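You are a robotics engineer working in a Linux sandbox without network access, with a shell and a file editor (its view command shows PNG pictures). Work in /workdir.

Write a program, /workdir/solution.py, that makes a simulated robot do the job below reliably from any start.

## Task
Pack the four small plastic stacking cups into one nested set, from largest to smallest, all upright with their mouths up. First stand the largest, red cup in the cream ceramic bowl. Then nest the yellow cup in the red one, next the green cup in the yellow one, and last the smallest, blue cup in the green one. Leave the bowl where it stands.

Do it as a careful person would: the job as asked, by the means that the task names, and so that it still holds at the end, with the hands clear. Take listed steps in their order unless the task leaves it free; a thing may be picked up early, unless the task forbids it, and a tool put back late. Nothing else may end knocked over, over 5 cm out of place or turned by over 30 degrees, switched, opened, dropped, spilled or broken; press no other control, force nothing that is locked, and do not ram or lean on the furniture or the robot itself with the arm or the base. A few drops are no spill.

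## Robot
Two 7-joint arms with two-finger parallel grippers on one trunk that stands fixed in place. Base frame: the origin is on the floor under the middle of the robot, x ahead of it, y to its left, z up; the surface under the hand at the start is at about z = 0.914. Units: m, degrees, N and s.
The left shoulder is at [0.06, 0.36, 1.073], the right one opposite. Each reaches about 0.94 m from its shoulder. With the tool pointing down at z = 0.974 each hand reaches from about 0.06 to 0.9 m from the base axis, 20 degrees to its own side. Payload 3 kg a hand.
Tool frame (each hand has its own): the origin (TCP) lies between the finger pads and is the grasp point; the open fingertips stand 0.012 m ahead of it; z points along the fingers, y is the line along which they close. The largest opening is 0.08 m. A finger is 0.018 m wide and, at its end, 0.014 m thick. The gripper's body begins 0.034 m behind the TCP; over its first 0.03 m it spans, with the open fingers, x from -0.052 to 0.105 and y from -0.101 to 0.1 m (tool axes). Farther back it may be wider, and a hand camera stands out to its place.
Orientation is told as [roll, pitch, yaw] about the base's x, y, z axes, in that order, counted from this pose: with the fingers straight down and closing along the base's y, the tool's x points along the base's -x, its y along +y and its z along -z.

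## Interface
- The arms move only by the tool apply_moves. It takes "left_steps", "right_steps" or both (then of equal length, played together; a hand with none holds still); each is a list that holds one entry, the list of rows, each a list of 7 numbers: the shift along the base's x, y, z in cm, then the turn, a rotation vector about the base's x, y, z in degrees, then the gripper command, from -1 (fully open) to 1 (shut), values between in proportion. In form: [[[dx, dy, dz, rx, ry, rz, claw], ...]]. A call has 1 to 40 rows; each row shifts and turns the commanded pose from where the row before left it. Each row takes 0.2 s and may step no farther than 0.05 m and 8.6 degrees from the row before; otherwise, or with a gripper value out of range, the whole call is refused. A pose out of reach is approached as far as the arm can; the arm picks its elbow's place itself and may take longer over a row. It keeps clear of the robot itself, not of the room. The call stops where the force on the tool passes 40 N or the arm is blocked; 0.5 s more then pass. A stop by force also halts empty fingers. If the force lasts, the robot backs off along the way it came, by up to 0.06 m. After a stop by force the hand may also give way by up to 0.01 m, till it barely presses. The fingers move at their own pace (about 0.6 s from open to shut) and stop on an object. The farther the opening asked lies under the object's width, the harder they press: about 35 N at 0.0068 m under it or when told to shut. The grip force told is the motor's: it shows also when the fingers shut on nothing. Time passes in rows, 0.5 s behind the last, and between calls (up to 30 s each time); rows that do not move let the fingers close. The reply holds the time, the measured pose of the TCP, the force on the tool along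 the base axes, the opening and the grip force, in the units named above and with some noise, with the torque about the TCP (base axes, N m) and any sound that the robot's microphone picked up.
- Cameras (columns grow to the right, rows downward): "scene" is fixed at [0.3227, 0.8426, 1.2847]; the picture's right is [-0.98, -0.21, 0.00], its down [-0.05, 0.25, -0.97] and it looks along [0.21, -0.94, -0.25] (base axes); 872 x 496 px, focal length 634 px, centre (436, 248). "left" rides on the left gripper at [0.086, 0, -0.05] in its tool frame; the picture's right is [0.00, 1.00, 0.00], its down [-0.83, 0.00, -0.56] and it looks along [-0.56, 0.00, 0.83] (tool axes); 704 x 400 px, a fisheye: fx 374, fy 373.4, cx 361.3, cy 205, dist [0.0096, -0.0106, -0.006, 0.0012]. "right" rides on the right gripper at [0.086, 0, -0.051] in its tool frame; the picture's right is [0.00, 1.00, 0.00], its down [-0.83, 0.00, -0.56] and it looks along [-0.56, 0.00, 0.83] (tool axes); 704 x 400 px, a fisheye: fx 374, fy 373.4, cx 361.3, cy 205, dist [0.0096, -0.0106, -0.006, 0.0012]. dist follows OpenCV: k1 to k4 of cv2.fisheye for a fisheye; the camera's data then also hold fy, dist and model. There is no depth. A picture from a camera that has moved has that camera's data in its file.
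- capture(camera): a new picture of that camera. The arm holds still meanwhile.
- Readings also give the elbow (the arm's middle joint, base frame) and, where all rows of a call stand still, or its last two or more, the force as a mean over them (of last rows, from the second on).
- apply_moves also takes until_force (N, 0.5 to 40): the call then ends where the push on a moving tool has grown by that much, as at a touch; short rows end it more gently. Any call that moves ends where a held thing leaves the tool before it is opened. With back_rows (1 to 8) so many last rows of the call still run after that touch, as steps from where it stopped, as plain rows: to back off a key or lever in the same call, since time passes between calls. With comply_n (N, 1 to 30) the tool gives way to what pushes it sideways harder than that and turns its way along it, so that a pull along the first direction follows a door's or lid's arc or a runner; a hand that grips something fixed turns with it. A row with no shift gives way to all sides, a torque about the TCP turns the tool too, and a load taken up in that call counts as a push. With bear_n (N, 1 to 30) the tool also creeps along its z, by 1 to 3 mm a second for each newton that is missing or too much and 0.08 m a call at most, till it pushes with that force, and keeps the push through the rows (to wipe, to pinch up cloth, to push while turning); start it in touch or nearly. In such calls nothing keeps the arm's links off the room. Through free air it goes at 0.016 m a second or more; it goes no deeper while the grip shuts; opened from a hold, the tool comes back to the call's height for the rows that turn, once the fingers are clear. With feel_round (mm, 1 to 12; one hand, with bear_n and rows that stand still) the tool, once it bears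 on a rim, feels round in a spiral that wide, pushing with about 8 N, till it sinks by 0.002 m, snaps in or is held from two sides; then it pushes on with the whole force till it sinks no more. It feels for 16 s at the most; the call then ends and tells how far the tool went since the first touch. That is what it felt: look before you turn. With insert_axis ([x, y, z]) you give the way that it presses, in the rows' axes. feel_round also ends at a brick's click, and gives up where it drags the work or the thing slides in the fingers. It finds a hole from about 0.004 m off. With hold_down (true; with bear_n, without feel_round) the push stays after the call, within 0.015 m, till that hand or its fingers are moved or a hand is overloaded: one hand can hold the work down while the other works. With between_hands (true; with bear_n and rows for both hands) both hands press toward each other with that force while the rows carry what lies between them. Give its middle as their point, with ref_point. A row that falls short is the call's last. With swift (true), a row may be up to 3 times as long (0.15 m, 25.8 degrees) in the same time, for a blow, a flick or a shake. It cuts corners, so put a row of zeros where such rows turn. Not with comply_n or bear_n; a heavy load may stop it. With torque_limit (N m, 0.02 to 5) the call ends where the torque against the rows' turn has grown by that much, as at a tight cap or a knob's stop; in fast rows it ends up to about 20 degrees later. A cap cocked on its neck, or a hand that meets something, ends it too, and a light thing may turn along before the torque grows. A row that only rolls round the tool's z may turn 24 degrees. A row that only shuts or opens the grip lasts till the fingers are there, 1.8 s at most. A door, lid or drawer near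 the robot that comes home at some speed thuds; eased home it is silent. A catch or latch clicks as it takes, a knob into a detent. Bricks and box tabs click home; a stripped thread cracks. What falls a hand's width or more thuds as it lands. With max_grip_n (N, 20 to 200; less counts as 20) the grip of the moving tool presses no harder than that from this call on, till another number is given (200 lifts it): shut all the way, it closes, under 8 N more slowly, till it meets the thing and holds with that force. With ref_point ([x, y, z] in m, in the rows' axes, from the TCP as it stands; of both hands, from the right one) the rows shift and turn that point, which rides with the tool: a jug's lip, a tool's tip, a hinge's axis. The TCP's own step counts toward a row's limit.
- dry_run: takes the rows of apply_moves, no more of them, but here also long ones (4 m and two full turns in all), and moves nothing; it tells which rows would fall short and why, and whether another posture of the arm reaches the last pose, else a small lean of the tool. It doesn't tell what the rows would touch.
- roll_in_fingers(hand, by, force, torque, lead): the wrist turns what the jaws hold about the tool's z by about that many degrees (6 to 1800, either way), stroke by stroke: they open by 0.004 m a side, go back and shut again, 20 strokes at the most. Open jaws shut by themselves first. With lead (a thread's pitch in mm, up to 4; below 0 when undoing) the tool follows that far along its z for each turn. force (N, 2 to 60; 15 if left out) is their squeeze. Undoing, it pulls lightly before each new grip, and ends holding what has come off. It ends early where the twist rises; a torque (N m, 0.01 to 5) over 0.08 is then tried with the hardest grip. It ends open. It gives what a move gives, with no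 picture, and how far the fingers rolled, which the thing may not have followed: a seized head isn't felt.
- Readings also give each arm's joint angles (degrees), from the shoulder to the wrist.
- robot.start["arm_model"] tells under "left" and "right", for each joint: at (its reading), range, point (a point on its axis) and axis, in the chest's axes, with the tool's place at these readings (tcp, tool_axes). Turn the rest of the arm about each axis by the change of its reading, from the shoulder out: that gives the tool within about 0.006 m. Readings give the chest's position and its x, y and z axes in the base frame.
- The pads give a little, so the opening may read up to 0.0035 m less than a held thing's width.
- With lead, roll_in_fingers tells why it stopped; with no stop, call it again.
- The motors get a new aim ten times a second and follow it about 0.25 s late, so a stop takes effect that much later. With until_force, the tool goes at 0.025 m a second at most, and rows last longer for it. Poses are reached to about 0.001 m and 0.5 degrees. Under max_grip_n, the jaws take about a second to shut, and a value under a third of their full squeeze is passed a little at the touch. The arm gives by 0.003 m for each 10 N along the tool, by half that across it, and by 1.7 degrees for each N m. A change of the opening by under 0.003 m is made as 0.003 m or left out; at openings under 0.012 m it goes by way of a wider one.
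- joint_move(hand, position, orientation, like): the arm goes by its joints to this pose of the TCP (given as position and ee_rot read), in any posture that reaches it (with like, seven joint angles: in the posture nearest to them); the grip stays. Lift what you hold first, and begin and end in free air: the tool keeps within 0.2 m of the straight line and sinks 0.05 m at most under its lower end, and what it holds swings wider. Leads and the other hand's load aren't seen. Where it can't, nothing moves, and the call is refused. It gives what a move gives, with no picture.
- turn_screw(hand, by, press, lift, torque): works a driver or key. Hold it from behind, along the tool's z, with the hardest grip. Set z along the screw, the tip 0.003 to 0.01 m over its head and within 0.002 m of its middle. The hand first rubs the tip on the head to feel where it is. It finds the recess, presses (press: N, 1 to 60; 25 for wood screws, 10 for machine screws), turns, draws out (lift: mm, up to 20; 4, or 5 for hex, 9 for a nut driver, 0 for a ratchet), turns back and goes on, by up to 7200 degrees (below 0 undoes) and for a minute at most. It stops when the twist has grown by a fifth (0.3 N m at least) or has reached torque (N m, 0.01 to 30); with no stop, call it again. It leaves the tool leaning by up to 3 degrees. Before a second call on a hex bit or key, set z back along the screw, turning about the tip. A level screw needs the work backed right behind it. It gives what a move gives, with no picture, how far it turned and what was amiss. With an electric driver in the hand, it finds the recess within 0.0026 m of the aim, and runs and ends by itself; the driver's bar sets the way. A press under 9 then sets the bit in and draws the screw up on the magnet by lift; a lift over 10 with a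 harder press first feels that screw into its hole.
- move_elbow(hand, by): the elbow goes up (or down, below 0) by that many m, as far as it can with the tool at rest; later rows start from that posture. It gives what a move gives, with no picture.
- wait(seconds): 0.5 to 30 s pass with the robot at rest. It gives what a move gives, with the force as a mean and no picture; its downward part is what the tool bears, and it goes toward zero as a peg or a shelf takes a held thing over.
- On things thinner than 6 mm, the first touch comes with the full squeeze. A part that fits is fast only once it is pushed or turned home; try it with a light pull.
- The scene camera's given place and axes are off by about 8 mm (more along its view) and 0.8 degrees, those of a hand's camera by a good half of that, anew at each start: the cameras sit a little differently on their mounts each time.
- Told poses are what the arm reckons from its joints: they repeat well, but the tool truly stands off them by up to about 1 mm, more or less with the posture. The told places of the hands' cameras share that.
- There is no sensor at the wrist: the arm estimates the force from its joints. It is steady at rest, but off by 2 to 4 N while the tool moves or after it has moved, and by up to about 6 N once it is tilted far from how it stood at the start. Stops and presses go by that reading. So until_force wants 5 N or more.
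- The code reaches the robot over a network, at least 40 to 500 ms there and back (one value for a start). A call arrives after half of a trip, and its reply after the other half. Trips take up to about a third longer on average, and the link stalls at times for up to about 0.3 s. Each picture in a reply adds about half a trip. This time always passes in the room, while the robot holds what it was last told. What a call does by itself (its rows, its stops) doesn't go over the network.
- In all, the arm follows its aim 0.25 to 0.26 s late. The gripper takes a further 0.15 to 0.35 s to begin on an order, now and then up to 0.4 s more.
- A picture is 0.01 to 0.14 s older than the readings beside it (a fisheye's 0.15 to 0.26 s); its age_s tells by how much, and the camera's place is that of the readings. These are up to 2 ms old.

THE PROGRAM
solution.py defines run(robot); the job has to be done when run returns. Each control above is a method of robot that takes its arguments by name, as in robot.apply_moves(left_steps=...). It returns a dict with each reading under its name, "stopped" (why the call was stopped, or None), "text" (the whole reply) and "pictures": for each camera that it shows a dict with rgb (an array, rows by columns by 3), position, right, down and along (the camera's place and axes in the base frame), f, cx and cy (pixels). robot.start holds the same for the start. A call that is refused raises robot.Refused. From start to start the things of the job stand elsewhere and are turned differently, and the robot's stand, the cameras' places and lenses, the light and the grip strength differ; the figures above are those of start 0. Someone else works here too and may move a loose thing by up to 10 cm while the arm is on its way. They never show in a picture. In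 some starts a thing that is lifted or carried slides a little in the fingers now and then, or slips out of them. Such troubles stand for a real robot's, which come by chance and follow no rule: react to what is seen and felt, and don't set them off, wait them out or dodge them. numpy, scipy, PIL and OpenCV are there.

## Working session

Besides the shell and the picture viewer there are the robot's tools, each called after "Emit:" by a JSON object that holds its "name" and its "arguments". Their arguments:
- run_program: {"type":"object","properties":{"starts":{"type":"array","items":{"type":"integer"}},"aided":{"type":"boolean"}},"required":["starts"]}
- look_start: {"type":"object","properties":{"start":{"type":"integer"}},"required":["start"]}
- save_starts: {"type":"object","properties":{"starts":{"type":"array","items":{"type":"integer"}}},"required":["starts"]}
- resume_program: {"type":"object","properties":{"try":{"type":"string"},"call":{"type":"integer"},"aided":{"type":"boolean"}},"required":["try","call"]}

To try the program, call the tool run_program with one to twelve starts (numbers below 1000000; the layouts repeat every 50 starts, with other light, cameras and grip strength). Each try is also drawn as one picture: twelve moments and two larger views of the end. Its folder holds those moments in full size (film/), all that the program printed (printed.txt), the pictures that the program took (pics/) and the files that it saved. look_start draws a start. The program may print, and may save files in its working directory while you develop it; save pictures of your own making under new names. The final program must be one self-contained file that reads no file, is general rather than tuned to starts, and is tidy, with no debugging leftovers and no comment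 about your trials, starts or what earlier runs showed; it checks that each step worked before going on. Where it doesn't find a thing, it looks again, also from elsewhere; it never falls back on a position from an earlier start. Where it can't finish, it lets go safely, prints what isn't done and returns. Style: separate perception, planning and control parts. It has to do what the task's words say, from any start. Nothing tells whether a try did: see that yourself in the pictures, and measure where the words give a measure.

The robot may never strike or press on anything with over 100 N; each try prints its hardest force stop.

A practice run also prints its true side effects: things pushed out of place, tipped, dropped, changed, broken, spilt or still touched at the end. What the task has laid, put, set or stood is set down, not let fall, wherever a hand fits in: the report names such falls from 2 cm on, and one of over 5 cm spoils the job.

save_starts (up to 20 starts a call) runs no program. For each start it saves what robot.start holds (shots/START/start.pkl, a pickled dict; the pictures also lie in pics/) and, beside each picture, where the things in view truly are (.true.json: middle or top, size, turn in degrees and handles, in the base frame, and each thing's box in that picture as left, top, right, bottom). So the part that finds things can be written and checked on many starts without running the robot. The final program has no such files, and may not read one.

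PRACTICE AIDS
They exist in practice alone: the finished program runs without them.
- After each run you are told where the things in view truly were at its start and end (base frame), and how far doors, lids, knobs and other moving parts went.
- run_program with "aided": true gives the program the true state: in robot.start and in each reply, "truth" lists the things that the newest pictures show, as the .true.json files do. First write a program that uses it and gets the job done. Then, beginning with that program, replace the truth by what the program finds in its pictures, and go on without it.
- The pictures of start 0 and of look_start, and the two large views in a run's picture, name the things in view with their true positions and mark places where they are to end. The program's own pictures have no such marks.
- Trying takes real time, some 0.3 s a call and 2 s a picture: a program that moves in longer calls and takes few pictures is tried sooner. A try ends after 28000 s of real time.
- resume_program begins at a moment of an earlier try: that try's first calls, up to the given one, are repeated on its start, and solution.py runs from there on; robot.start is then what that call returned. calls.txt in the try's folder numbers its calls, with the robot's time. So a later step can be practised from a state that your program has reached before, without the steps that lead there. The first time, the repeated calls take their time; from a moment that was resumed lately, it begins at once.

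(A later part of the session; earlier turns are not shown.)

Emit:
{"name": "run_program", "arguments": {"starts": [0,1,2,3,4,5,6,7,8,9,10,11], "aided": true}}

```text
start 0: the program crashed; ended at 105 s after 79 calls; force stops 0; side effects: none; picture: runs/006_start0/film.png
truly, at the start (base frame, m): stacking cup middle [0.532, 0.331, 0.948], turned 70.0 degrees; side bowl middle [0.4, 0.047, 0.94], turned -165.0 degrees; stacking cup middle [0.596, -0.296, 0.943], turned -91.0 degrees; stacking cup middle [0.741, 0.267, 0.939], turned -106.0 degrees; stacking cup middle [0.823, -0.03, 0.934], turned -50.0 degrees
truly, at the end (base frame, m): stacking cup middle [0.4, 0.047, 0.961], turned 30.0 degrees; side bowl middle [0.4, 0.047, 0.94], turned -166.0 degrees; stacking cup middle [0.399, 0.047, 0.961], turned -48.0 degrees; stacking cup middle [0.399, 0.047, 0.96], turned -141.0 degrees; stacking cup middle [0.823, -0.03, 0.934], turned -50.0 degrees; paper plate middle [0.66, -0.525, 0.924], turned 90.0 degrees
 1.2188] [0.0, -0.1, -156.9] F [-1.2, 1.1, 0.2] w 0.023999999999999997 0.0241 0.2 None 
go right t 95.7 [0.6065, -0.271, 1.1357] [-0.1, 7.5, -156.5] F [-1.3, -0.5, 1.8] w 0 0.0 27.4 None 
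   TRUE blue [0.823, -0.03, 0.934] yaw -50.0 tilt 0 [0.914, 0.955]
go right t 96.8 [0.607, -0.27, 1.1349] [-0.1, 7.5, -156.5] F [-0.6, 0.8, -0.2] w 0 0.0 27.3 None 
go right t 97.6 [0.6072, -0.2693, 1.1338] [-0.1, 7.5, -156.5] F [0.8, 0.0, 1.1] w 0 0.0 27.1 None 
grip right t 98.7 [0.6073, -0.2693, 1.1338] [-0.1, 7.5, -156.0] F [-0.4, 1.9, 0.2] w 0.011 0.0111 0.1 None 
grip right t 100.0 [0.6073, -0.2692, 1.1338] [-0.1, 7.5, -156.0] F [-0.5, 1.8, 0.3] w 0.018000000000000002 0.0181 0.0 None 
go right t 100.8 [0.608, -0.2689, 1.1331] [0.0, 7.5, -156.0] F [0.0, -1.8, 1.5] w 0.018000000000000002 0.0181 0.1 None 
   TRUE blue [0.823, -0.03, 0.934] yaw -50.0 tilt 0 [0.914, 0.955]
go right t 102.7 [0.5374, -0.1656, 1.1045] [-0.6, 10.3, -146.7] F [-1.7, 0.1, 0.4] w 0.018000000000000002 0.0181 0.1 None 
   TRUE blue [0.823, -0.03, 0.934] yaw -50.0 tilt 0 [0.914, 0.955]
   TRUE bowl [0.4, 0.047, 0.94] yaw -166.0 tilt 0 [0.914, 0.965]
go right t 103.8 [0.5239, -0.1476, 1.0989] [-0.5, 10.7, -144.4] F [-1.9, 0.1, 2.1] w 0.018000000000000002 0.0181 0.2 None 
go right t 104.9 [0.5135, -0.1342, 1.0895] [-0.3, 11.2, -143.0] F [-2.0, -0.3, 2.4] w 0.018000000000000002 0.0181 0.0 None 
   TRUE blue [0.823, -0.03, 0.934] yaw -50.0 tilt 0 [0.914, 0.955]
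Traceback (most recent call last):
  File "solution.py", line 86, in run
    go(h,q-[0,0,0.008],y,t,step=0.002,until_force=6); D.look(h); D.tell(name)
    ~~^^^^^^^^^^^^^^^^^^^^^^^^^^^^^^^^^^^^^^^^^^^^^^
  File "solution.py", line 53, in go
    return D.go(h,p,RR(y,t),w,**k)
           ~~~~^^^^^^^^^^^^^^^^^^^
  File "solution.py", line 28, in go
    s.r=s.robot.apply_moves(**{h+'_steps':[s.rows(h,p,R,w,step,rv)+[[0,0,0,0,0,0,float(claw(w))]]*extra]},**k); s.show('go',h); return s.r
        ~~~~~~~~~~~~~~~~~~~^^^^^^^^^^^^^^^^^^^^^^^^^^^^^^^^^^^^^^^^^^^^^^^^^^^^^^^^^^^^^^^^^^^^^^^^^^^^^^^^^^^
Refused: the rows must be a list of 1 to 40 entries

start 1: the program ran to its end; ended at 128 s after 83 calls; force stops 0; side effects: none; picture: runs/006_start1/film.png
truly, at the start (base frame, m): stacking cup middle [0.638, 0.193, 0.948], turned -134.0 degrees; side bowl middle [0.707, 0.013, 0.94], turned -8.0 degrees; stacking cup middle [0.477, -0.414, 0.943], turned -167.0 degrees; stacking cup middle [0.872, 0.168, 0.939], turned -111.0 degrees; stacking cup middle [0.623, -0.19, 0.934], turned 106.0 degrees
truly, at the end (base frame, m): stacking cup middle [0.707, 0.013, 0.961], turned -145.0 degrees; side bowl middle [0.707, 0.013, 0.94], turned -8.0 degrees; stacking cup middle [0.707, 0.013, 0.961], turned -129.0 degrees; stacking cup middle [0.707, 0.013, 0.96], turned -126.0 degrees; stacking cup middle [0.707, 0.014, 0.96], turned 119.0 degrees
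truly, parts that move: wrap top drawer slides from 0 (shut) to 430 (open) mm: 0 at the start, 0 to 0 on the way, 0 at the end; wrap second drawer slides from 0 (shut) to 430 (open) mm: 0 at the start, 0 to 0 on the way, 0 at the end
6] yaw -125.0 tilt 0 [0.935, 0.985]
grip left t 94.4 [0.7047, 0.0137, 0.9863] [-0.1, 18.1, 152.0] F [-2.4, 2.7, 0.5] w 0.0125 0.0129 0.0 None 
go left t 96.0 [0.7047, 0.0149, 1.0591] [-0.1, 18.0, 151.6] F [-3.1, 0.5, -0.2] w 0.0125 0.0129 0.1 None 
   TRUE green [0.707, 0.013, 0.96] yaw -125.0 tilt 0 [0.935, 0.985]
   TRUE bowl [0.707, 0.013, 0.94] yaw -8.0 tilt 0 [0.914, 0.965]
===== blue right 0
go left t 100.3 [0.4196, 0.4798, 1.2197] [0.5, 0.1, 152.0] F [-0.7, -0.5, 0.6] w 0.0125 0.0129 0.1 None 
go right t 103.8 [0.622, -0.1915, 1.0407] [-0.3, -0.1, 16.6] F [1.6, 0.5, 0.3] w 0 0.0 31.7 None 
   TRUE blue [0.623, -0.19, 0.934] yaw 106.0 tilt 0 [0.914, 0.955]
go right t 105.9 [0.623, -0.189, 0.9844] [0.3, 0.0, 17.0] F [1.4, -0.1, 1.0] w 0 0.0 31.3 None 
go right t 107.1 [0.6231, -0.19, 0.9551] [0.3, 0.0, 17.0] F [1.0, -0.1, 0.8] w 0 0.0 31.0 None 
grip right t 108.4 [0.6233, -0.1904, 0.9551] [0.0, 0.2, 16.9] F [1.1, -0.4, 0.4] w 0.011 0.0105 0.1 None 
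grip right t 114.1 [0.6233, -0.1904, 0.955] [0.0, 0.2, 16.9] F [1.1, -0.2, 0.2] w 0.018000000000000002 0.0137 0.1 None 
go right t 115.9 [0.6226, -0.1899, 1.0466] [0.0, 0.1, 16.9] F [0.3, -0.2, -0.4] w 0.018000000000000002 0.0137 0.0 None 
   TRUE blue [0.623, -0.19, 1.026] yaw 106.0 tilt 0 [1.005, 1.047]
go right t 118.5 [0.7062, 0.013, 1.0456] [-0.1, -0.2, 29.5] F [0.4, -0.1, 1.2] w 0.018000000000000002 0.0137 0.1 None 
   TRUE blue [0.707, 0.014, 1.025] yaw 118.0 tilt 0 [1.004, 1.046]
   TRUE bowl [0.707, 0.013, 0.94] yaw -8.0 tilt 0 [0.914, 0.965]
go right t 119.7 [0.7074, 0.0133, 1.0456] [-0.1, -0.3, 30.0] F [-0.1, -0.4, 0.4] w 0.018000000000000002 0.0137 0.1 None 
go right t 121.2 [0.7075, 0.0134, 0.9867] [0.1, 0.4, 30.0] F [1.5, -0.5, 1.7] w 0.018000000000000002 0.014 0.1 None 
   TRUE blue [0.707, 0.013, 0.966] yaw 119.0 tilt 0 [0.945, 0.987]
go right t 123.6 [0.7072, 0.0137, 0.9801] [-0.1, 0.3, 30.0] F [2.1, -0.2, 1.4] w 0.018000000000000002 0.014 0.1 stopped in row 7 (right hand): the force on the tool changed by as much as was asked; the commanded pose now lies on the row's line, as far along as the tool got 
   TRUE blue [0.707, 0.014, 0.96] yaw 119.0 tilt 0 [0.939, 0.98]
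grip right t 125.9 [0.7071, 0.0137, 0.9801] [-0.1, 0.3, 30.0] F [2.3, -0.3, -0.2] w 0 0.0 30.9 None 
go right t 127.4 [0.7069, 0.0125, 1.0597] [0.2, -0.1, 30.0] F [0.8, 0.7, 0.0] w 0 0.0 31.6 None 
   TRUE blue [0.707, 0.014, 0.96] yaw 119.0 tilt 0 [0.939, 0.98]
   TRUE bowl [0.707, 0.013, 0.94] yaw -8.0 tilt 0 [0.914, 0.965]

start 2: the program ran to its end; ended at 132 s after 82 calls; force stops 0; side effects: none; picture: runs/006_start2/film.png
truly, at the start (base frame, m): stacking cup middle [0.466, 0.204, 0.948], turned 4.0 degrees; side bowl middle [0.678, 0.005, 0.94], turned -124.0 degrees; stacking cup middle [0.505, -0.151, 0.943], turned -63.0 degrees; stacking cup middle [0.685, 0.18, 0.939], turned 109.0 degrees; stacking cup middle [0.846, 0.056, 0.934], turned 24.0 degrees
truly, at the end (base frame, m): stacking cup middle [0.678, 0.005, 0.961], turned -4.0 degrees; side bowl middle [0.678, 0.005, 0.94], turned -124.0 degrees; stacking cup middle [0.678, 0.005, 0.961], turned -57.0 degrees; stacking cup middle [0.678, 0.006, 0.96], turned 95.0 degrees; stacking cup middle [0.678, 0.007, 0.96], turned 16.0 degrees; wrap top drawer middle [0.609, -0.14, 0.77], slid to 0.0 (shut 0.0, open 0.43)
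truly, parts that move: serving drawer slides from 0 (shut) to 430 (open) mm: 0 at the start, 0 to 0 on the way, 0 at the end; wrap top drawer slides from 0 (shut) to 430 (open) mm: 0 at the start, 0 to 0 on the way, 0 at the end; wrap second drawer slides from 0 (shut) to 430 (open) mm: 0 at the start, 0 to 0 on the way, 0 at the end
-0.3, -0.7] w 0.0125 0.0127 0.1 None 
   TRUE green [0.678, 0.006, 0.96] yaw 95.0 tilt 0 [0.935, 0.985]
   TRUE bowl [0.678, 0.005, 0.94] yaw -124.0 tilt 0 [0.914, 0.965]
===== blue left 20
go left t 98.4 [0.6783, 0.0056, 1.0992] [0.3, -0.3, -29.9] F [0.9, 0.2, 0.8] w 0.0125 0.0127 0.1 None 
go left t 99.5 [0.6772, 0.0047, 1.1008] [-0.1, 0.0, -29.9] F [0.6, 0.4, 1.0] w 0.0125 0.0127 0.0 None 
go left t 104.8 [0.6771, 0.0048, 1.0999] [-0.1, 0.3, 158.8] F [0.1, -0.3, 0.9] w 0.0125 0.0127 0.1 None 
go left t 106.6 [0.8433, 0.057, 1.041] [-0.1, 19.6, 158.7] F [-0.4, -1.0, 1.5] w 0 0.0 23.7 None 
   TRUE blue [0.846, 0.056, 0.934] yaw 24.0 tilt 0 [0.914, 0.955]
go left t 108.5 [0.8442, 0.0566, 0.9859] [0.2, 20.2, 158.8] F [-0.6, -0.8, 1.1] w 0 0.0 23.8 None 
go left t 109.8 [0.8443, 0.0572, 0.9553] [0.2, 20.2, 159.3] F [0.7, -0.1, 1.1] w 0 0.0 23.8 None 
grip left t 111.2 [0.8444, 0.0571, 0.9555] [-0.2, 19.9, 159.2] F [1.0, 0.1, 0.7] w 0.011 0.0108 0.1 None 
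grip left t 117.1 [0.8444, 0.057, 0.9554] [-0.2, 19.9, 159.2] F [1.0, 0.0, 0.6] w 0.018000000000000002 0.0135 0.1 None 
go left t 119.0 [0.8436, 0.0572, 1.0461] [0.2, 20.3, 158.9] F [-0.4, -1.1, -0.1] w 0.018000000000000002 0.0135 0.0 None 
   TRUE blue [0.846, 0.056, 1.025] yaw 25.0 tilt 0 [1.005, 1.046]
go left t 121.8 [0.6758, 0.0062, 1.046] [-0.2, 20.3, 150.0] F [-0.5, 0.6, -0.5] w 0.018000000000000002 0.0135 0.0 None 
   TRUE blue [0.678, 0.005, 1.025] yaw 17.0 tilt 0 [1.005, 1.046]
   TRUE bowl [0.678, 0.005, 0.94] yaw -124.0 tilt 0 [0.914, 0.965]
go left t 123.4 [0.6769, 0.0063, 1.0459] [0.0, 19.5, 150.0] F [-0.1, 0.1, -1.2] w 0.018000000000000002 0.0135 0.0 None 
go left t 125.0 [0.6754, 0.007, 0.9868] [0.3, 19.8, 150.6] F [0.4, 0.3, -0.1] w 0.018000000000000002 0.0135 0.0 None 
   TRUE blue [0.677, 0.006, 0.966] yaw 17.0 tilt 0 [0.946, 0.987]
go left t 127.7 [0.6761, 0.0067, 0.9804] [-0.1, 20.1, 150.4] F [0.5, 0.5, 0.8] w 0.018000000000000002 0.0135 0.2 stopped in row 7 (left hand): the force on the tool changed by as much as was asked; the commanded pose now lies on the row's line, as far along as the tool got 
   TRUE blue [0.678, 0.006, 0.96] yaw 17.0 tilt 0 [0.939, 0.98]
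grip left t 130.0 [0.6762, 0.0072, 0.9802] [-0.1, 20.1, 150.0] F [0.3, 0.3, 0.3] w 0 0.0 23.4 None 
go left t 131.8 [0.6757, 0.0076, 1.0602] [0.0, 20.2, 150.5] F [0.3, -0.2, 0.1] w 0 0.0 22.9 None 
   TRUE blue [0.678, 0.007, 0.96] yaw 16.0 tilt 0 [0.939, 0.98]
   TRUE bowl [0.678, 0.005, 0.94] yaw -124.0 tilt 0 [0.914, 0.965]

start 3: the program crashed; ended at 91 s after 79 calls; force stops 0; side effects: none; picture: runs/006_start3/film.png
truly, at the start (base frame, m): stacking cup middle [0.651, 0.145, 0.948], turned -80.0 degrees; side bowl middle [0.654, -0.005, 0.94], turned -164.0 degrees; stacking cup middle [0.573, -0.354, 0.943], turned -90.0 degrees; stacking cup middle [0.765, 0.273, 0.939], turned 33.0 degrees; stacking cup middle [0.87, -0.241, 0.934], turned -124.0 degrees
truly, at the end (base frame, m): stacking cup middle [0.654, -0.005, 0.961], turned -92.0 degrees; side bowl middle [0.654, -0.005, 0.94], turned -164.0 degrees; stacking cup middle [0.655, -0.005, 0.961], turned -60.0 degrees; stacking cup middle [0.655, -0.005, 0.96], turned 7.0 degrees; stacking cup middle [0.87, -0.241, 0.934], turned -124.0 degrees; paper plate middle [0.86, -0.625, 0.924], turned 90.0 degrees; chocolate cookie middle [0.868, -0.632, 0.924], turned 90.0 degrees
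truly, parts that move: serving drawer slides from 0 (shut) to 430 (open) mm: 0 at the start, 0 to 0 on the way, 0 at the end; wrap top drawer slides from 0 (shut) to 430 (open) mm: 0 at the start, 0 to 0 on the way, 0 at the end; wrap second drawer slides from 0 (shut) to 430 (open) mm: 0 at the start, 0 to 0 on the way, 0 at the end
98, -0.4803, 1.2187] [0.0, 0.0, -171.6] F [0.9, -0.6, 1.0] w 0.023999999999999997 0.0236 0.0 None 
go right t 84.3 [0.5896, -0.3893, 1.1516] [0.3, 4.6, -171.3] F [0.0, 0.1, -0.2] w 0 0.0 29.3 None 
   TRUE blue [0.87, -0.241, 0.934] yaw -124.0 tilt 0 [0.914, 0.955]
go right t 85.1 [0.5896, -0.3894, 1.1517] [0.2, 4.6, -171.4] F [0.1, 0.0, -0.2] w 0 0.0 29.3 None 
go right t 85.9 [0.5908, -0.3891, 1.1505] [0.2, 4.6, -171.3] F [0.6, -0.2, -0.1] w 0 0.0 29.3 None 
grip right t 87.0 [0.5907, -0.3891, 1.1506] [0.2, 4.6, -171.4] F [0.6, -0.1, -0.1] w 0.011 0.011 0.0 None 
grip right t 88.2 [0.5907, -0.3891, 1.1506] [0.2, 4.6, -171.4] F [0.5, -0.1, -0.1] w 0.018000000000000002 0.018 0.1 None 
go right t 88.9 [0.5907, -0.3891, 1.1506] [0.2, 4.6, -171.4] F [0.5, -0.1, -0.1] w 0.018000000000000002 0.018 0.0 None 
   TRUE blue [0.87, -0.241, 0.934] yaw -124.0 tilt 0 [0.914, 0.955]
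go right t 89.7 [0.5911, -0.387, 1.1496] [0.3, 4.6, -170.8] F [0.7, -0.1, 1.8] w 0.018000000000000002 0.018 0.0 None 
   TRUE blue [0.87, -0.241, 0.934] yaw -124.0 tilt 0 [0.914, 0.955]
   TRUE bowl [0.654, -0.005, 0.94] yaw -164.0 tilt 0 [0.914, 0.965]
go right t 90.6 [0.5908, -0.3854, 1.1496] [0.2, 4.6, -170.9] F [0.4, 0.1, 0.4] w 0.018000000000000002 0.018 0.1 None 
go right t 91.3 [0.5915, -0.3831, 1.1485] [0.3, 4.6, -170.9] F [0.6, 0.5, 0.0] w 0.018000000000000002 0.018 0.1 None 
   TRUE blue [0.87, -0.241, 0.934] yaw -124.0 tilt 0 [0.914, 0.955]
Traceback (most recent call last):
  File "solution.py", line 86, in run
    go(h,q-[0,0,0.008],y,t,step=0.002,until_force=6); D.look(h); D.tell(name)
    ~~^^^^^^^^^^^^^^^^^^^^^^^^^^^^^^^^^^^^^^^^^^^^^^
  File "solution.py", line 53, in go
    return D.go(h,p,RR(y,t),w,**k)
           ~~~~^^^^^^^^^^^^^^^^^^^
  File "solution.py", line 28, in go
    s.r=s.robot.apply_moves(**{h+'_steps':[s.rows(h,p,R,w,step,rv)+[[0,0,0,0,0,0,float(claw(w))]]*extra]},**k); s.show('go',h); return s.r
        ~~~~~~~~~~~~~~~~~~~^^^^^^^^^^^^^^^^^^^^^^^^^^^^^^^^^^^^^^^^^^^^^^^^^^^^^^^^^^^^^^^^^^^^^^^^^^^^^^^^^^^
Refused: the rows must be a list of 1 to 40 entries

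start 4: the program crashed; ended at 72 s after 58 calls; force stops 0; side effects: none; picture: runs/006_start4/film.png
truly, at the start (base frame, m): stacking cup middle [0.566, 0.335, 0.948], turned 100.0 degrees; side bowl middle [0.574, -0.013, 0.94], turned -22.0 degrees; stacking cup middle [0.585, -0.226, 0.943], turned -131.0 degrees; stacking cup middle [0.784, -0.004, 0.939], turned -43.0 degrees; stacking cup middle [0.827, 0.151, 0.934], turned -155.0 degrees; paper plate middle [0.71, -0.475, 0.924], turned 90.0 degrees; chocolate cookie middle [0.718, -0.482, 0.924], turned 90.0 degrees
truly, at the end (base frame, m): stacking cup middle [0.574, -0.013, 0.961], turned 68.0 degrees; side bowl middle [0.574, -0.013, 0.94], turned -22.0 degrees; stacking cup middle [0.575, -0.013, 0.961], turned -110.0 degrees; stacking cup middle [0.784, -0.004, 0.939], turned -43.0 degrees; stacking cup middle [0.827, 0.151, 0.934], turned -155.0 degrees
, 1.0991] [-0.1, 0.1, -124.6] F [0.0, -0.9, 1.4] w 0.023999999999999997 0.0236 0.0 None 
go right t 62.5 [0.5754, -0.0133, 1.0979] [-0.1, 0.1, -125.2] F [-1.7, -0.3, -1.0] w 0.0045000000000000005 0.0049 0.1 None 
   TRUE green [0.784, -0.004, 0.939] yaw -43.0 tilt 0 [0.914, 0.964]
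go right t 63.7 [0.5754, -0.0132, 1.0979] [-0.1, 0.1, -125.1] F [-1.7, -0.4, -0.9] w 0.0045000000000000005 0.0049 0.0 None 
go right t 64.6 [0.5761, -0.0122, 1.0969] [-0.1, 0.1, -125.1] F [0.0, -1.0, 0.1] w 0.0045000000000000005 0.0049 0.0 None 
grip right t 65.8 [0.5761, -0.0123, 1.0969] [-0.1, 0.1, -125.1] F [0.0, -1.0, 0.4] w 0.0235 0.0232 0.0 None 
grip right t 67.1 [0.5761, -0.0123, 1.097] [-0.1, 0.1, -125.1] F [0.1, -1.0, 0.2] w 0.0305 0.03 0.1 None 
go right t 68.0 [0.5761, -0.0123, 1.097] [-0.1, 0.1, -125.1] F [-0.1, -1.0, 0.0] w 0.0305 0.03 0.1 None 
   TRUE green [0.784, -0.004, 0.939] yaw -43.0 tilt 0 [0.914, 0.964]
go right t 69.2 [0.5761, -0.0123, 1.097] [-0.1, 0.1, -125.1] F [-0.1, -1.0, 0.2] w 0.0305 0.03 0.0 None 
   TRUE green [0.784, -0.004, 0.939] yaw -43.0 tilt 0 [0.914, 0.964]
   TRUE bowl [0.574, -0.013, 0.94] yaw -22.0 tilt 0 [0.914, 0.965]
go right t 70.3 [0.5761, -0.0123, 1.0969] [-0.1, 0.1, -125.1] F [-0.1, -1.0, 0.3] w 0.0305 0.03 0.0 None 
go right t 71.2 [0.5759, -0.0116, 1.0954] [-0.1, 0.1, -125.1] F [-1.1, -0.7, -0.8] w 0.0305 0.03 0.0 None 
   TRUE green [0.784, -0.004, 0.939] yaw -43.0 tilt 0 [0.914, 0.964]
Traceback (most recent call last):
  File "solution.py", line 86, in run
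    go(h,q-[0,0,0.008],y,t,step=0.002,until_force=6); D.look(h); D.tell(name)
    ~~^^^^^^^^^^^^^^^^^^^^^^^^^^^^^^^^^^^^^^^^^^^^^^
  File "solution.py", line 53, in go
    return D.go(h,p,RR(y,t),w,**k)
           ~~~~^^^^^^^^^^^^^^^^^^^
  File "solution.py", line 28, in go
    s.r=s.robot.apply_moves(**{h+'_steps':[s.rows(h,p,R,w,step,rv)+[[0,0,0,0,0,0,float(claw(w))]]*extra]},**k); s.show('go',h); return s.r
        ~~~~~~~~~~~~~~~~~~~^^^^^^^^^^^^^^^^^^^^^^^^^^^^^^^^^^^^^^^^^^^^^^^^^^^^^^^^^^^^^^^^^^^^^^^^^^^^^^^^^^^
Refused: the rows must be a list of 1 to 40 entries

start 5: the program crashed; ended at 101 s after 81 calls; force stops 0; side effects: none; picture: runs/006_start5/film.png
truly, at the start (base frame, m): stacking cup middle [0.594, -0.118, 0.948], turned -174.0 degrees; side bowl middle [0.772, -0.085, 0.94], turned -68.0 degrees; stacking cup middle [0.646, -0.531, 0.943], turned -157.0 degrees; stacking cup middle [0.761, 0.148, 0.939], turned -18.0 degrees; stacking cup middle [0.904, -0.238, 0.934], turned 54.0 degrees
truly, at the end (base frame, m): stacking cup middle [0.625, -0.022, 0.948], turned -177.0 degrees; side bowl middle [0.772, -0.085, 0.94], turned -68.0 degrees; stacking cup middle [0.625, -0.021, 0.947], turned -117.0 degrees; stacking cup middle [0.626, -0.021, 0.947], turned -54.0 degrees; stacking cup middle [0.904, -0.238, 0.934], turned 54.0 degrees
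truly, parts that move: wrap top drawer slides from 0 (shut) to 430 (open) mm: 0 at the start, 0 to 0 on the way, 0 at the end; wrap second drawer slides from 0 (shut) to 430 (open) mm: 0 at the start, 0 to 0 on the way, 0 at the end; party top drawer slides from 0 (shut) to 430 (open) mm: 0 at the start, 0 to 0 on the way, 0 at the end; serving drawer slides from 0 (shut) to 430 (open) mm: 0 at the start, 0 to 0 on the way, 0 at the end
28, -0.4782, 1.2196] [-0.2, 0.0, -171.8] F [-2.0, 2.1, -0.1] w 0.023999999999999997 0.024 0.1 None 
go right t 94.3 [0.5901, -0.3949, 1.1564] [0.2, 6.7, -171.7] F [-1.6, 0.9, -1.3] w 0 0.0 28.2 None 
   TRUE blue [0.904, -0.238, 0.934] yaw 54.0 tilt 0 [0.914, 0.955]
go right t 95.1 [0.5919, -0.3922, 1.1543] [0.2, 6.7, -171.2] F [-0.2, 2.8, -1.0] w 0 0.0 28.5 None 
go right t 95.9 [0.5937, -0.3912, 1.1525] [0.5, 7.1, -170.7] F [0.1, 0.3, -0.4] w 0 0.0 28.6 None 
grip right t 97.0 [0.5939, -0.3917, 1.1523] [0.5, 7.0, -170.9] F [-0.4, 0.3, -0.7] w 0.011 0.011 0.0 None 
grip right t 98.0 [0.5939, -0.3917, 1.1522] [0.5, 7.0, -170.9] F [-0.5, 0.4, -0.5] w 0.018000000000000002 0.018 0.1 None 
go right t 98.8 [0.5967, -0.39, 1.1509] [0.5, 6.9, -170.4] F [0.3, 1.5, 0.2] w 0.018000000000000002 0.018 0.1 None 
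   TRUE blue [0.904, -0.238, 0.934] yaw 54.0 tilt 0 [0.914, 0.955]
go right t 99.6 [0.5974, -0.3874, 1.1495] [0.4, 7.0, -169.9] F [-1.4, 1.8, -1.4] w 0.018000000000000002 0.018 0.0 None 
   TRUE blue [0.904, -0.238, 0.934] yaw 54.0 tilt 0 [0.914, 0.955]
   TRUE bowl [0.772, -0.085, 0.94] yaw -68.0 tilt 0 [0.914, 0.965]
go right t 100.5 [0.5972, -0.3768, 1.1469] [0.9, 7.3, -168.9] F [-0.5, 1.8, -1.5] w 0.018000000000000002 0.018 0.0 None 
go right t 101.2 [0.5971, -0.3713, 1.1446] [0.9, 7.3, -168.4] F [0.0, 1.3, -0.6] w 0.018000000000000002 0.018 0.1 None 
   TRUE blue [0.904, -0.238, 0.934] yaw 54.0 tilt 0 [0.914, 0.955]
Traceback (most recent call last):
  File "solution.py", line 86, in run
    go(h,q-[0,0,0.008],y,t,step=0.002,until_force=6); D.look(h); D.tell(name)
    ~~^^^^^^^^^^^^^^^^^^^^^^^^^^^^^^^^^^^^^^^^^^^^^^
  File "solution.py", line 53, in go
    return D.go(h,p,RR(y,t),w,**k)
           ~~~~^^^^^^^^^^^^^^^^^^^
  File "solution.py", line 28, in go
    s.r=s.robot.apply_moves(**{h+'_steps':[s.rows(h,p,R,w,step,rv)+[[0,0,0,0,0,0,float(claw(w))]]*extra]},**k); s.show('go',h); return s.r
        ~~~~~~~~~~~~~~~~~~~^^^^^^^^^^^^^^^^^^^^^^^^^^^^^^^^^^^^^^^^^^^^^^^^^^^^^^^^^^^^^^^^^^^^^^^^^^^^^^^^^^^
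Refused: the rows must be a list of 1 to 40 entries

start 6: the program crashed; ended at 20 s after 19 calls; force stops 0; side effects: none; picture: runs/006_start6/film.png
truly, at the start (base frame, m): stacking cup middle [0.72, 0.176, 0.948], turned 75.0 degrees; side bowl middle [0.814, -0.215, 0.94], turned 154.0 degrees; stacking cup middle [0.55, -0.227, 0.943], turned 1.0 degrees; stacking cup middle [0.925, 0.129, 0.939], turned -6.0 degrees; stacking cup middle [0.81, -0.353, 0.934], turned 17.0 degrees
truly, at the end (base frame, m): stacking cup middle [0.72, 0.176, 0.948], turned 75.0 degrees; side bowl middle [0.814, -0.215, 0.94], turned 154.0 degrees; stacking cup middle [0.55, -0.227, 0.943], turned 1.0 degrees; stacking cup middle [0.925, 0.129, 0.939], turned -6.0 degrees; stacking cup middle [0.81, -0.353, 0.934], turned 17.0 degrees
87] [0.0, -0.1, 0.0] F [0.0, -0.1, 0.1] w 0.08 0.0799 0.2 None 
go right t 11.1 [0.5686, -0.2243, 1.2386] [0.0, -0.1, -141.3] F [-0.4, 1.5, -0.5] w 0.08 0.0799 0.1 None 
go right t 12.4 [0.5959, -0.1494, 1.2011] [0.1, 3.6, -140.7] F [-0.9, -0.5, 1.6] w 0.027 0.0265 0.0 None 
   TRUE red [0.72, 0.176, 0.948] yaw 75.0 tilt 0 [0.914, 0.982]
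go right t 13.3 [0.5966, -0.1488, 1.1999] [0.0, 3.6, -140.7] F [0.6, 0.1, 0.4] w 0.027 0.0265 0.0 None 
go right t 14.1 [0.5975, -0.1458, 1.197] [0.0, 3.6, -140.3] F [-1.5, 0.1, -0.5] w 0.027 0.0265 0.1 None 
grip right t 15.3 [0.5973, -0.1456, 1.1969] [0.0, 3.6, -140.2] F [-1.1, 0.0, 0.0] w 0.046 0.0464 0.1 None 
grip right t 16.4 [0.5973, -0.1456, 1.1969] [0.0, 3.6, -140.2] F [-1.1, 0.1, 0.0] w 0.053 0.0524 0.1 None 
go right t 17.2 [0.5979, -0.1447, 1.1958] [0.1, 3.6, -140.2] F [-0.5, 1.7, 0.2] w 0.053 0.0524 0.2 None 
   TRUE red [0.72, 0.176, 0.948] yaw 75.0 tilt 0 [0.914, 0.982]
go right t 18.1 [0.5984, -0.1455, 1.1957] [0.0, 3.7, -140.2] F [0.7, 0.7, 0.9] w 0.053 0.0524 0.1 None 
   TRUE red [0.72, 0.176, 0.948] yaw 75.0 tilt 0 [0.914, 0.982]
   TRUE bowl [0.814, -0.215, 0.94] yaw 154.0 tilt 0 [0.914, 0.965]
go right t 19.0 [0.5998, -0.1457, 1.1935] [0.0, 3.6, -140.2] F [0.2, 0.7, 0.6] w 0.053 0.0524 0.0 None 
go right t 19.8 [0.5996, -0.1455, 1.1914] [0.0, 3.6, -140.2] F [1.2, 1.5, -0.5] w 0.053 0.0524 0.0 None 
   TRUE red [0.72, 0.176, 0.948] yaw 75.0 tilt 0 [0.914, 0.982]
Traceback (most recent call last):
  File "solution.py", line 86, in run
    go(h,q-[0,0,0.008],y,t,step=0.002,until_force=6); D.look(h); D.tell(name)
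    ~~^^^^^^^^^^^^^^^^^^^^^^^^^^^^^^^^^^^^^^^^^^^^^^
  File "solution.py", line 53, in go
    return D.go(h,p,RR(y,t),w,**k)
           ~~~~^^^^^^^^^^^^^^^^^^^
  File "solution.py", line 28, in go
    s.r=s.robot.apply_moves(**{h+'_steps':[s.rows(h,p,R,w,step,rv)+[[0,0,0,0,0,0,float(claw(w))]]*extra]},**k); s.show('go',h); return s.r
        ~~~~~~~~~~~~~~~~~~~^^^^^^^^^^^^^^^^^^^^^^^^^^^^^^^^^^^^^^^^^^^^^^^^^^^^^^^^^^^^^^^^^^^^^^^^^^^^^^^^^^^
Refused: the rows must be a list of 1 to 40 entries

start 7: the program ran to its end; ended at 126 s after 83 calls; force stops 0; side effects: none; picture: runs/006_start7/film.png
truly, at the start (base frame, m): stacking cup middle [0.613, 0.247, 0.948], turned 63.0 degrees; side bowl middle [0.359, -0.05, 0.94], turned -43.0 degrees; stacking cup middle [0.571, -0.263, 0.943], turned 141.0 degrees; stacking cup middle [0.817, 0.037, 0.939], turned 27.0 degrees; stacking cup middle [0.652, -0.062, 0.934], turned 5.0 degrees
truly, at the end (base frame, m): stacking cup middle [0.359, -0.05, 0.961], turned 21.0 degrees; side bowl middle [0.359, -0.05, 0.94], turned -43.0 degrees; stacking cup middle [0.359, -0.05, 0.961], turned 177.0 degrees; stacking cup middle [0.359, -0.049, 0.96], turned -4.0 degrees; stacking cup middle [0.359, -0.05, 0.96], turned 24.0 degrees; wrap top drawer middle [0.51, -0.24, 0.77], slid to 0.0 (shut 0.0, open 0.43)
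truly, parts that move: serving drawer slides from 0 (shut) to 430 (open) mm: 0 at the start, 0 to 0 on the way, 0 at the end; wrap top drawer slides from 0 (shut) to 430 (open) mm: 0 at the start, 0 to 0 on the way, 0 at the end; label roll cover turns from 0 (shut) to 100 (open) degrees: -0 at the start, -0 to -0 on the way, -0 at the end
-4.0 tilt 0 [0.935, 0.985]
grip left t 92.5 [0.3581, -0.0491, 0.9857] [-0.1, 14.0, 126.1] F [-0.2, 0.5, 0.8] w 0.0125 0.0128 0.0 None 
go left t 94.0 [0.3583, -0.0482, 1.0594] [0.1, 13.7, 126.1] F [-0.8, 0.3, -1.7] w 0.0125 0.0128 0.0 None 
   TRUE green [0.359, -0.05, 0.96] yaw -4.0 tilt 0 [0.935, 0.985]
   TRUE bowl [0.359, -0.05, 0.94] yaw -43.0 tilt 0 [0.914, 0.965]
===== blue right 0
go left t 98.1 [0.4203, 0.4792, 1.2211] [0.2, 0.5, 126.0] F [0.3, 0.5, -0.5] w 0.0125 0.0128 0.0 None 
go right t 102.2 [0.6513, -0.0619, 1.0413] [0.1, 0.2, 26.8] F [0.2, -0.7, -2.1] w 0 0.0 31.4 None 
   TRUE blue [0.652, -0.062, 0.934] yaw 5.0 tilt 0 [0.914, 0.955]
go right t 104.4 [0.6528, -0.0615, 0.9834] [0.0, -0.3, 26.3] F [-0.6, -2.2, 0.3] w 0 0.0 31.2 None 
go right t 105.5 [0.6514, -0.0619, 0.9554] [-0.3, 0.1, 26.8] F [-0.3, -0.7, 0.1] w 0 0.0 31.0 None 
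grip right t 106.6 [0.6523, -0.0622, 0.9556] [-0.3, 0.1, 26.8] F [0.2, -0.7, -0.8] w 0.011 0.0106 0.0 None 
grip right t 112.3 [0.6523, -0.0622, 0.9554] [-0.3, 0.1, 26.8] F [0.4, -1.0, -1.0] w 0.018000000000000002 0.0138 0.1 None 
go right t 114.0 [0.6512, -0.062, 1.0457] [0.1, 0.4, 26.8] F [1.4, 0.1, -1.9] w 0.018000000000000002 0.014 0.0 None 
   TRUE blue [0.651, -0.062, 1.025] yaw 5.0 tilt 1 [1.004, 1.046]
go right t 117.0 [0.3591, -0.05, 1.0459] [0.2, -0.6, 45.8] F [-0.7, -0.8, -0.7] w 0.018000000000000002 0.014 0.1 None 
   TRUE blue [0.359, -0.05, 1.025] yaw 24.0 tilt 1 [1.004, 1.046]
   TRUE bowl [0.359, -0.05, 0.94] yaw -43.0 tilt 0 [0.914, 0.965]
go right t 118.3 [0.3594, -0.0503, 1.0453] [0.0, 0.4, 46.1] F [-1.0, -1.0, -0.9] w 0.018000000000000002 0.014 0.1 None 
go right t 119.8 [0.359, -0.05, 0.9869] [0.2, 0.0, 46.1] F [-0.2, -1.7, -0.9] w 0.018000000000000002 0.014 0.0 None 
   TRUE blue [0.359, -0.05, 0.966] yaw 25.0 tilt 1 [0.945, 0.987]
go right t 122.1 [0.3588, -0.0498, 0.9808] [0.1, -0.1, 46.1] F [-0.2, -0.2, 1.2] w 0.018000000000000002 0.014 0.2 stopped in row 6 (right hand): the force on the tool changed by as much as was asked; the commanded pose now lies on the row's line, as far along as the tool got 
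   TRUE blue [0.359, -0.05, 0.96] yaw 25.0 tilt 1 [0.939, 0.98]
grip right t 124.4 [0.3587, -0.0498, 0.9808] [0.1, -0.1, 46.2] F [-0.2, 0.0, 0.3] w 0 0.0 31.3 None 
go right t 125.9 [0.3594, -0.0502, 1.0597] [0.1, -0.1, 46.1] F [-0.7, -2.0, 0.0] w 0 0.0 30.9 None 
   TRUE blue [0.359, -0.05, 0.96] yaw 24.0 tilt 0 [0.939, 0.98]
   TRUE bowl [0.359, -0.05, 0.94] yaw -43.0 tilt 0 [0.914, 0.965]

start 8: the program ran to its end; ended at 109 s after 77 calls; force stops 0; side effects: none; picture: runs/006_start8/film.png
truly, at the start (base frame, m): stacking cup middle [0.621, 0.32, 0.948], turned -50.0 degrees; side bowl middle [0.744, 0.153, 0.94], turned 88.0 degrees; stacking cup middle [0.555, -0.225, 0.943], turned -65.0 degrees; stacking cup middle [0.755, 0.266, 0.939], turned 92.0 degrees; stacking cup middle [0.631, -0.053, 0.934], turned -175.0 degrees
truly, at the end (base frame, m): stacking cup middle [0.744, 0.153, 0.961], turned -65.0 degrees; side bowl middle [0.744, 0.153, 0.94], turned 88.0 degrees; stacking cup middle [0.744, 0.153, 0.961], turned -31.0 degrees; stacking cup middle [0.744, 0.153, 0.96], turned 83.0 degrees; stacking cup middle [0.745, 0.154, 0.96], turned -156.0 degrees; paper plate middle [0.71, -0.475, 0.924], turned 90.0 degrees; chocolate cookie middle [0.718, -0.482, 0.924], turned 90.0 degrees; wrap top drawer middle [0.559, -0.09, 0.77], slid to 0.0 (shut 0.0, open 0.43); stretch wrap roll middle [1.15, 0.0, 0.989], turned 90.0 degrees
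truly, parts that move: serving drawer slides from 0 (shut) to 430 (open) mm: 0 at the start, 0 to 0 on the way, 0 at the end; wrap top drawer slides from 0 (shut) to 430 (open) mm: 0 at the start, 0 to 0 on the way, 0 at the end
ded pose now lies on the row's line, as far along as the tool got 
   TRUE green [0.744, 0.153, 0.96] yaw 83.0 tilt 0 [0.935, 0.985]
grip left t 80.3 [0.7445, 0.1527, 0.985] [-0.1, -0.2, -17.0] F [0.4, -0.4, 0.8] w 0.0125 0.0126 0.0 None 
go left t 81.8 [0.7437, 0.1532, 1.0594] [0.4, 0.3, -17.0] F [-0.1, -0.8, -0.3] w 0.0125 0.0126 0.1 None 
   TRUE green [0.744, 0.153, 0.96] yaw 83.0 tilt 0 [0.935, 0.985]
   TRUE bowl [0.744, 0.153, 0.94] yaw 88.0 tilt 0 [0.914, 0.965]
===== blue left 0
go left t 84.5 [0.6312, -0.0524, 1.0408] [0.2, 0.0, -35.9] F [1.5, 0.6, 0.8] w 0 0.0 15.8 None 
   TRUE blue [0.631, -0.053, 0.934] yaw -175.0 tilt 0 [0.914, 0.955]
go left t 86.0 [0.631, -0.0537, 0.9852] [-0.5, -0.3, -35.9] F [0.0, -0.4, 0.4] w 0 0.0 15.9 None 
go left t 87.3 [0.6302, -0.0534, 0.9552] [0.0, -0.2, -35.9] F [-0.5, -1.1, 0.4] w 0 0.0 15.5 None 
grip left t 88.7 [0.6302, -0.0535, 0.9549] [0.0, -0.1, -35.9] F [0.1, -1.1, 0.3] w 0.011 0.0107 0.1 None 
grip left t 94.5 [0.6303, -0.0535, 0.9548] [0.0, -0.1, -35.9] F [0.2, -1.1, 0.2] w 0.018000000000000002 0.0129 0.1 None 
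go left t 96.2 [0.6312, -0.0526, 1.0459] [0.0, -0.2, -35.9] F [-0.2, -0.2, -0.1] w 0.018000000000000002 0.0129 0.1 None 
   TRUE blue [0.631, -0.053, 1.026] yaw -173.0 tilt 0 [1.005, 1.046]
go left t 98.9 [0.7435, 0.1528, 1.0453] [-0.2, 0.5, -17.0] F [-0.9, -1.6, 0.8] w 0.018000000000000002 0.0129 0.1 None 
   TRUE blue [0.744, 0.153, 1.025] yaw -155.0 tilt 1 [1.004, 1.046]
   TRUE bowl [0.744, 0.153, 0.94] yaw 88.0 tilt 0 [0.914, 0.965]
go left t 100.1 [0.7443, 0.1524, 1.046] [0.0, 0.0, -16.5] F [-0.7, -1.2, -0.1] w 0.018000000000000002 0.0133 0.1 None 
go left t 101.8 [0.7436, 0.1531, 0.9858] [0.5, 0.0, -17.0] F [-0.5, -0.5, 0.9] w 0.018000000000000002 0.0133 0.1 None 
   TRUE blue [0.744, 0.154, 0.966] yaw -155.0 tilt 1 [0.945, 0.987]
go left t 104.3 [0.7445, 0.1538, 0.9796] [0.0, -0.1, -17.0] F [0.1, 0.0, 0.4] w 0.018000000000000002 0.0133 0.0 stopped in row 7 (left hand): the force on the tool changed by as much as was asked; the commanded pose now lies on the row's line, as far along as the tool got 
   TRUE blue [0.745, 0.154, 0.96] yaw -155.0 tilt 0 [0.939, 0.98]
grip left t 106.7 [0.7444, 0.1537, 0.9796] [0.0, -0.1, -17.0] F [0.0, -0.1, 0.0] w 0 0.0 15.7 None 
go left t 108.4 [0.7434, 0.1533, 1.0594] [0.0, -0.1, -16.5] F [-0.3, 0.4, -0.8] w 0 0.0 15.7 None 
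   TRUE blue [0.745, 0.154, 0.96] yaw -156.0 tilt 0 [0.939, 0.98]
   TRUE bowl [0.744, 0.153, 0.94] yaw 88.0 tilt 0 [0.914, 0.965]

start 9: the program crashed; ended at 115 s after 76 calls; force stops 0; side effects: stack cup is still touched; picture: runs/006_start9/film.png
truly, at the start (base frame, m): stacking cup middle [0.575, 0.075, 0.948], turned 18.0 degrees; side bowl middle [0.423, 0.051, 0.94], turned 78.0 degrees; stacking cup middle [0.663, -0.293, 0.943], turned -178.0 degrees; stacking cup middle [0.691, 0.267, 0.939], turned -10.0 degrees; stacking cup middle [0.768, -0.124, 0.934], turned -157.0 degrees; wrap top drawer middle [0.559, -0.19, 0.77], slid to 0.0 (shut 0.0, open 0.43)
truly, at the end (base frame, m): stacking cup middle [0.423, 0.051, 0.961], turned 6.0 degrees; side bowl middle [0.423, 0.051, 0.94], turned 78.0 degrees; stacking cup middle [0.423, 0.05, 0.961], turned -134.0 degrees; stacking cup middle [0.775, 0.281, 0.939], turned -7.0 degrees; stacking cup middle [0.626, 0.182, 1.026], turned -129.0 degrees; serving drawer middle [0.557, 0.46, 0.768], slid to 0.0 (shut 0.0, open 0.43)
truly, parts that move: wrap top drawer slides from 0 (shut) to 430 (open) mm: 0 at the start, 0 to 0 on the way, 0 at the end; serving drawer slides from 0 (shut) to 430 (open) mm: 0 at the start, 0 to 0 on the way, 0 at the end; wrap second drawer slides from 0 (shut) to 430 (open) mm: 0 at the start, 0 to 0 on the way, 0 at the end
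 right 0
go left t 91.4 [0.4197, 0.48, 1.2205] [-0.4, 0.0, -40.7] F [0.9, -1.3, 0.3] w 0.0125 0.0128 0.1 None 
go right t 95.1 [0.7684, -0.1241, 1.0406] [0.1, 0.1, 18.4] F [-0.2, 1.7, 1.2] w 0 0.0 31.3 None 
   TRUE blue [0.768, -0.124, 0.934] yaw -157.0 tilt 0 [0.914, 0.955]
go right t 96.9 [0.7678, -0.1246, 0.9849] [-0.2, -0.2, 18.4] F [0.6, 1.4, 0.8] w 0 0.0 31.3 None 
go right t 98.2 [0.7682, -0.1233, 0.9542] [0.2, 0.3, 18.4] F [0.3, 0.7, 0.3] w 0 0.0 31.1 None 
grip right t 99.7 [0.7683, -0.1231, 0.9543] [0.2, 0.3, 18.4] F [0.3, 0.3, 0.3] w 0.011 0.0106 0.0 None 
grip right t 103.2 [0.7683, -0.1231, 0.9542] [0.2, 0.3, 18.4] F [0.3, 0.2, -0.1] w 0.018000000000000002 0.014 0.1 None 
go right t 105.0 [0.7678, -0.1243, 1.0461] [-0.2, -0.4, 18.4] F [0.8, 1.8, -1.5] w 0.018000000000000002 0.0142 0.1 None 
   TRUE blue [0.768, -0.125, 1.027] yaw -155.0 tilt 1 [1.006, 1.048]
go right t 109.1 [0.4227, 0.0511, 1.0464] [-0.1, 0.1, 48.7] F [0.3, 0.8, -1.5] w 0.018000000000000002 0.0142 0.1 None 
   TRUE blue [0.423, 0.05, 1.027] yaw -125.0 tilt 0 [1.006, 1.047]
   TRUE bowl [0.423, 0.051, 0.94] yaw 78.0 tilt 0 [0.914, 0.965]
go right t 112.4 [0.6256, 0.1834, 1.0461] [0.1, 0.0, 44.6] F [0.6, 0.8, -1.4] w 0.018000000000000002 0.0142 0.0 None 
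go right t 113.5 [0.6254, 0.1831, 1.0458] [0.1, 0.1, 44.6] F [1.4, 0.8, -1.9] w 0.018000000000000002 0.0142 0.1 None 
   TRUE blue [0.626, 0.182, 1.026] yaw -129.0 tilt 0 [1.006, 1.047]
Traceback (most recent call last):
  File "solution.py", line 86, in run
    go(h,q-[0,0,0.008],y,t,step=0.002,until_force=6); D.look(h); D.tell(name)
    ~~^^^^^^^^^^^^^^^^^^^^^^^^^^^^^^^^^^^^^^^^^^^^^^
  File "solution.py", line 53, in go
    return D.go(h,p,RR(y,t),w,**k)
           ~~~~^^^^^^^^^^^^^^^^^^^
  File "solution.py", line 28, in go
    s.r=s.robot.apply_moves(**{h+'_steps':[s.rows(h,p,R,w,step,rv)+[[0,0,0,0,0,0,float(claw(w))]]*extra]},**k); s.show('go',h); return s.r
        ~~~~~~~~~~~~~~~~~~~^^^^^^^^^^^^^^^^^^^^^^^^^^^^^^^^^^^^^^^^^^^^^^^^^^^^^^^^^^^^^^^^^^^^^^^^^^^^^^^^^^^
Refused: the rows must be a list of 1 to 40 entries

start 10: the program crashed; ended at 140 s after 79 calls; force stops 0; side effects: none; picture: runs/006_start10/film.png
truly, at the start (base frame, m): stacking cup middle [0.704, 0.036, 0.948], turned 167.0 degrees; side bowl middle [0.643, -0.114, 0.94], turned 131.0 degrees; stacking cup middle [0.57, -0.28, 0.943], turned 104.0 degrees; stacking cup middle [0.51, 0.019, 0.939], turned -88.0 degrees; stacking cup middle [0.833, -0.182, 0.934], turned -54.0 degrees
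truly, at the end (base frame, m): stacking cup middle [0.643, -0.114, 0.961], turned 153.0 degrees; side bowl middle [0.643, -0.114, 0.94], turned 131.0 degrees; stacking cup middle [0.642, -0.113, 0.961], turned 119.0 degrees; stacking cup middle [0.642, -0.113, 0.96], turned -91.0 degrees; stacking cup middle [0.833, -0.182, 0.934], turned -54.0 degrees; paper plate middle [0.81, -0.625, 0.924], turned 90.0 degrees; chocolate cookie middle [0.818, -0.632, 0.924], turned 90.0 degrees
truly, parts that move: wrap top drawer slides from 0 (shut) to 430 (open) mm: 0 at the start, 0 to 0 on the way, 0 at the end; serving drawer slides from 0 (shut) to 430 (open) mm: 0 at the start, 0 to 0 on the way, 0 at the end; wrap second drawer slides from 0 (shut) to 430 (open) mm: 0 at the start, 0 to 0 on the way, 0 at the end
 -0.4799, 1.2196] [-0.1, 0.0, -166.8] F [0.5, 0.4, 0.2] w 0.023999999999999997 0.0242 0.1 None 
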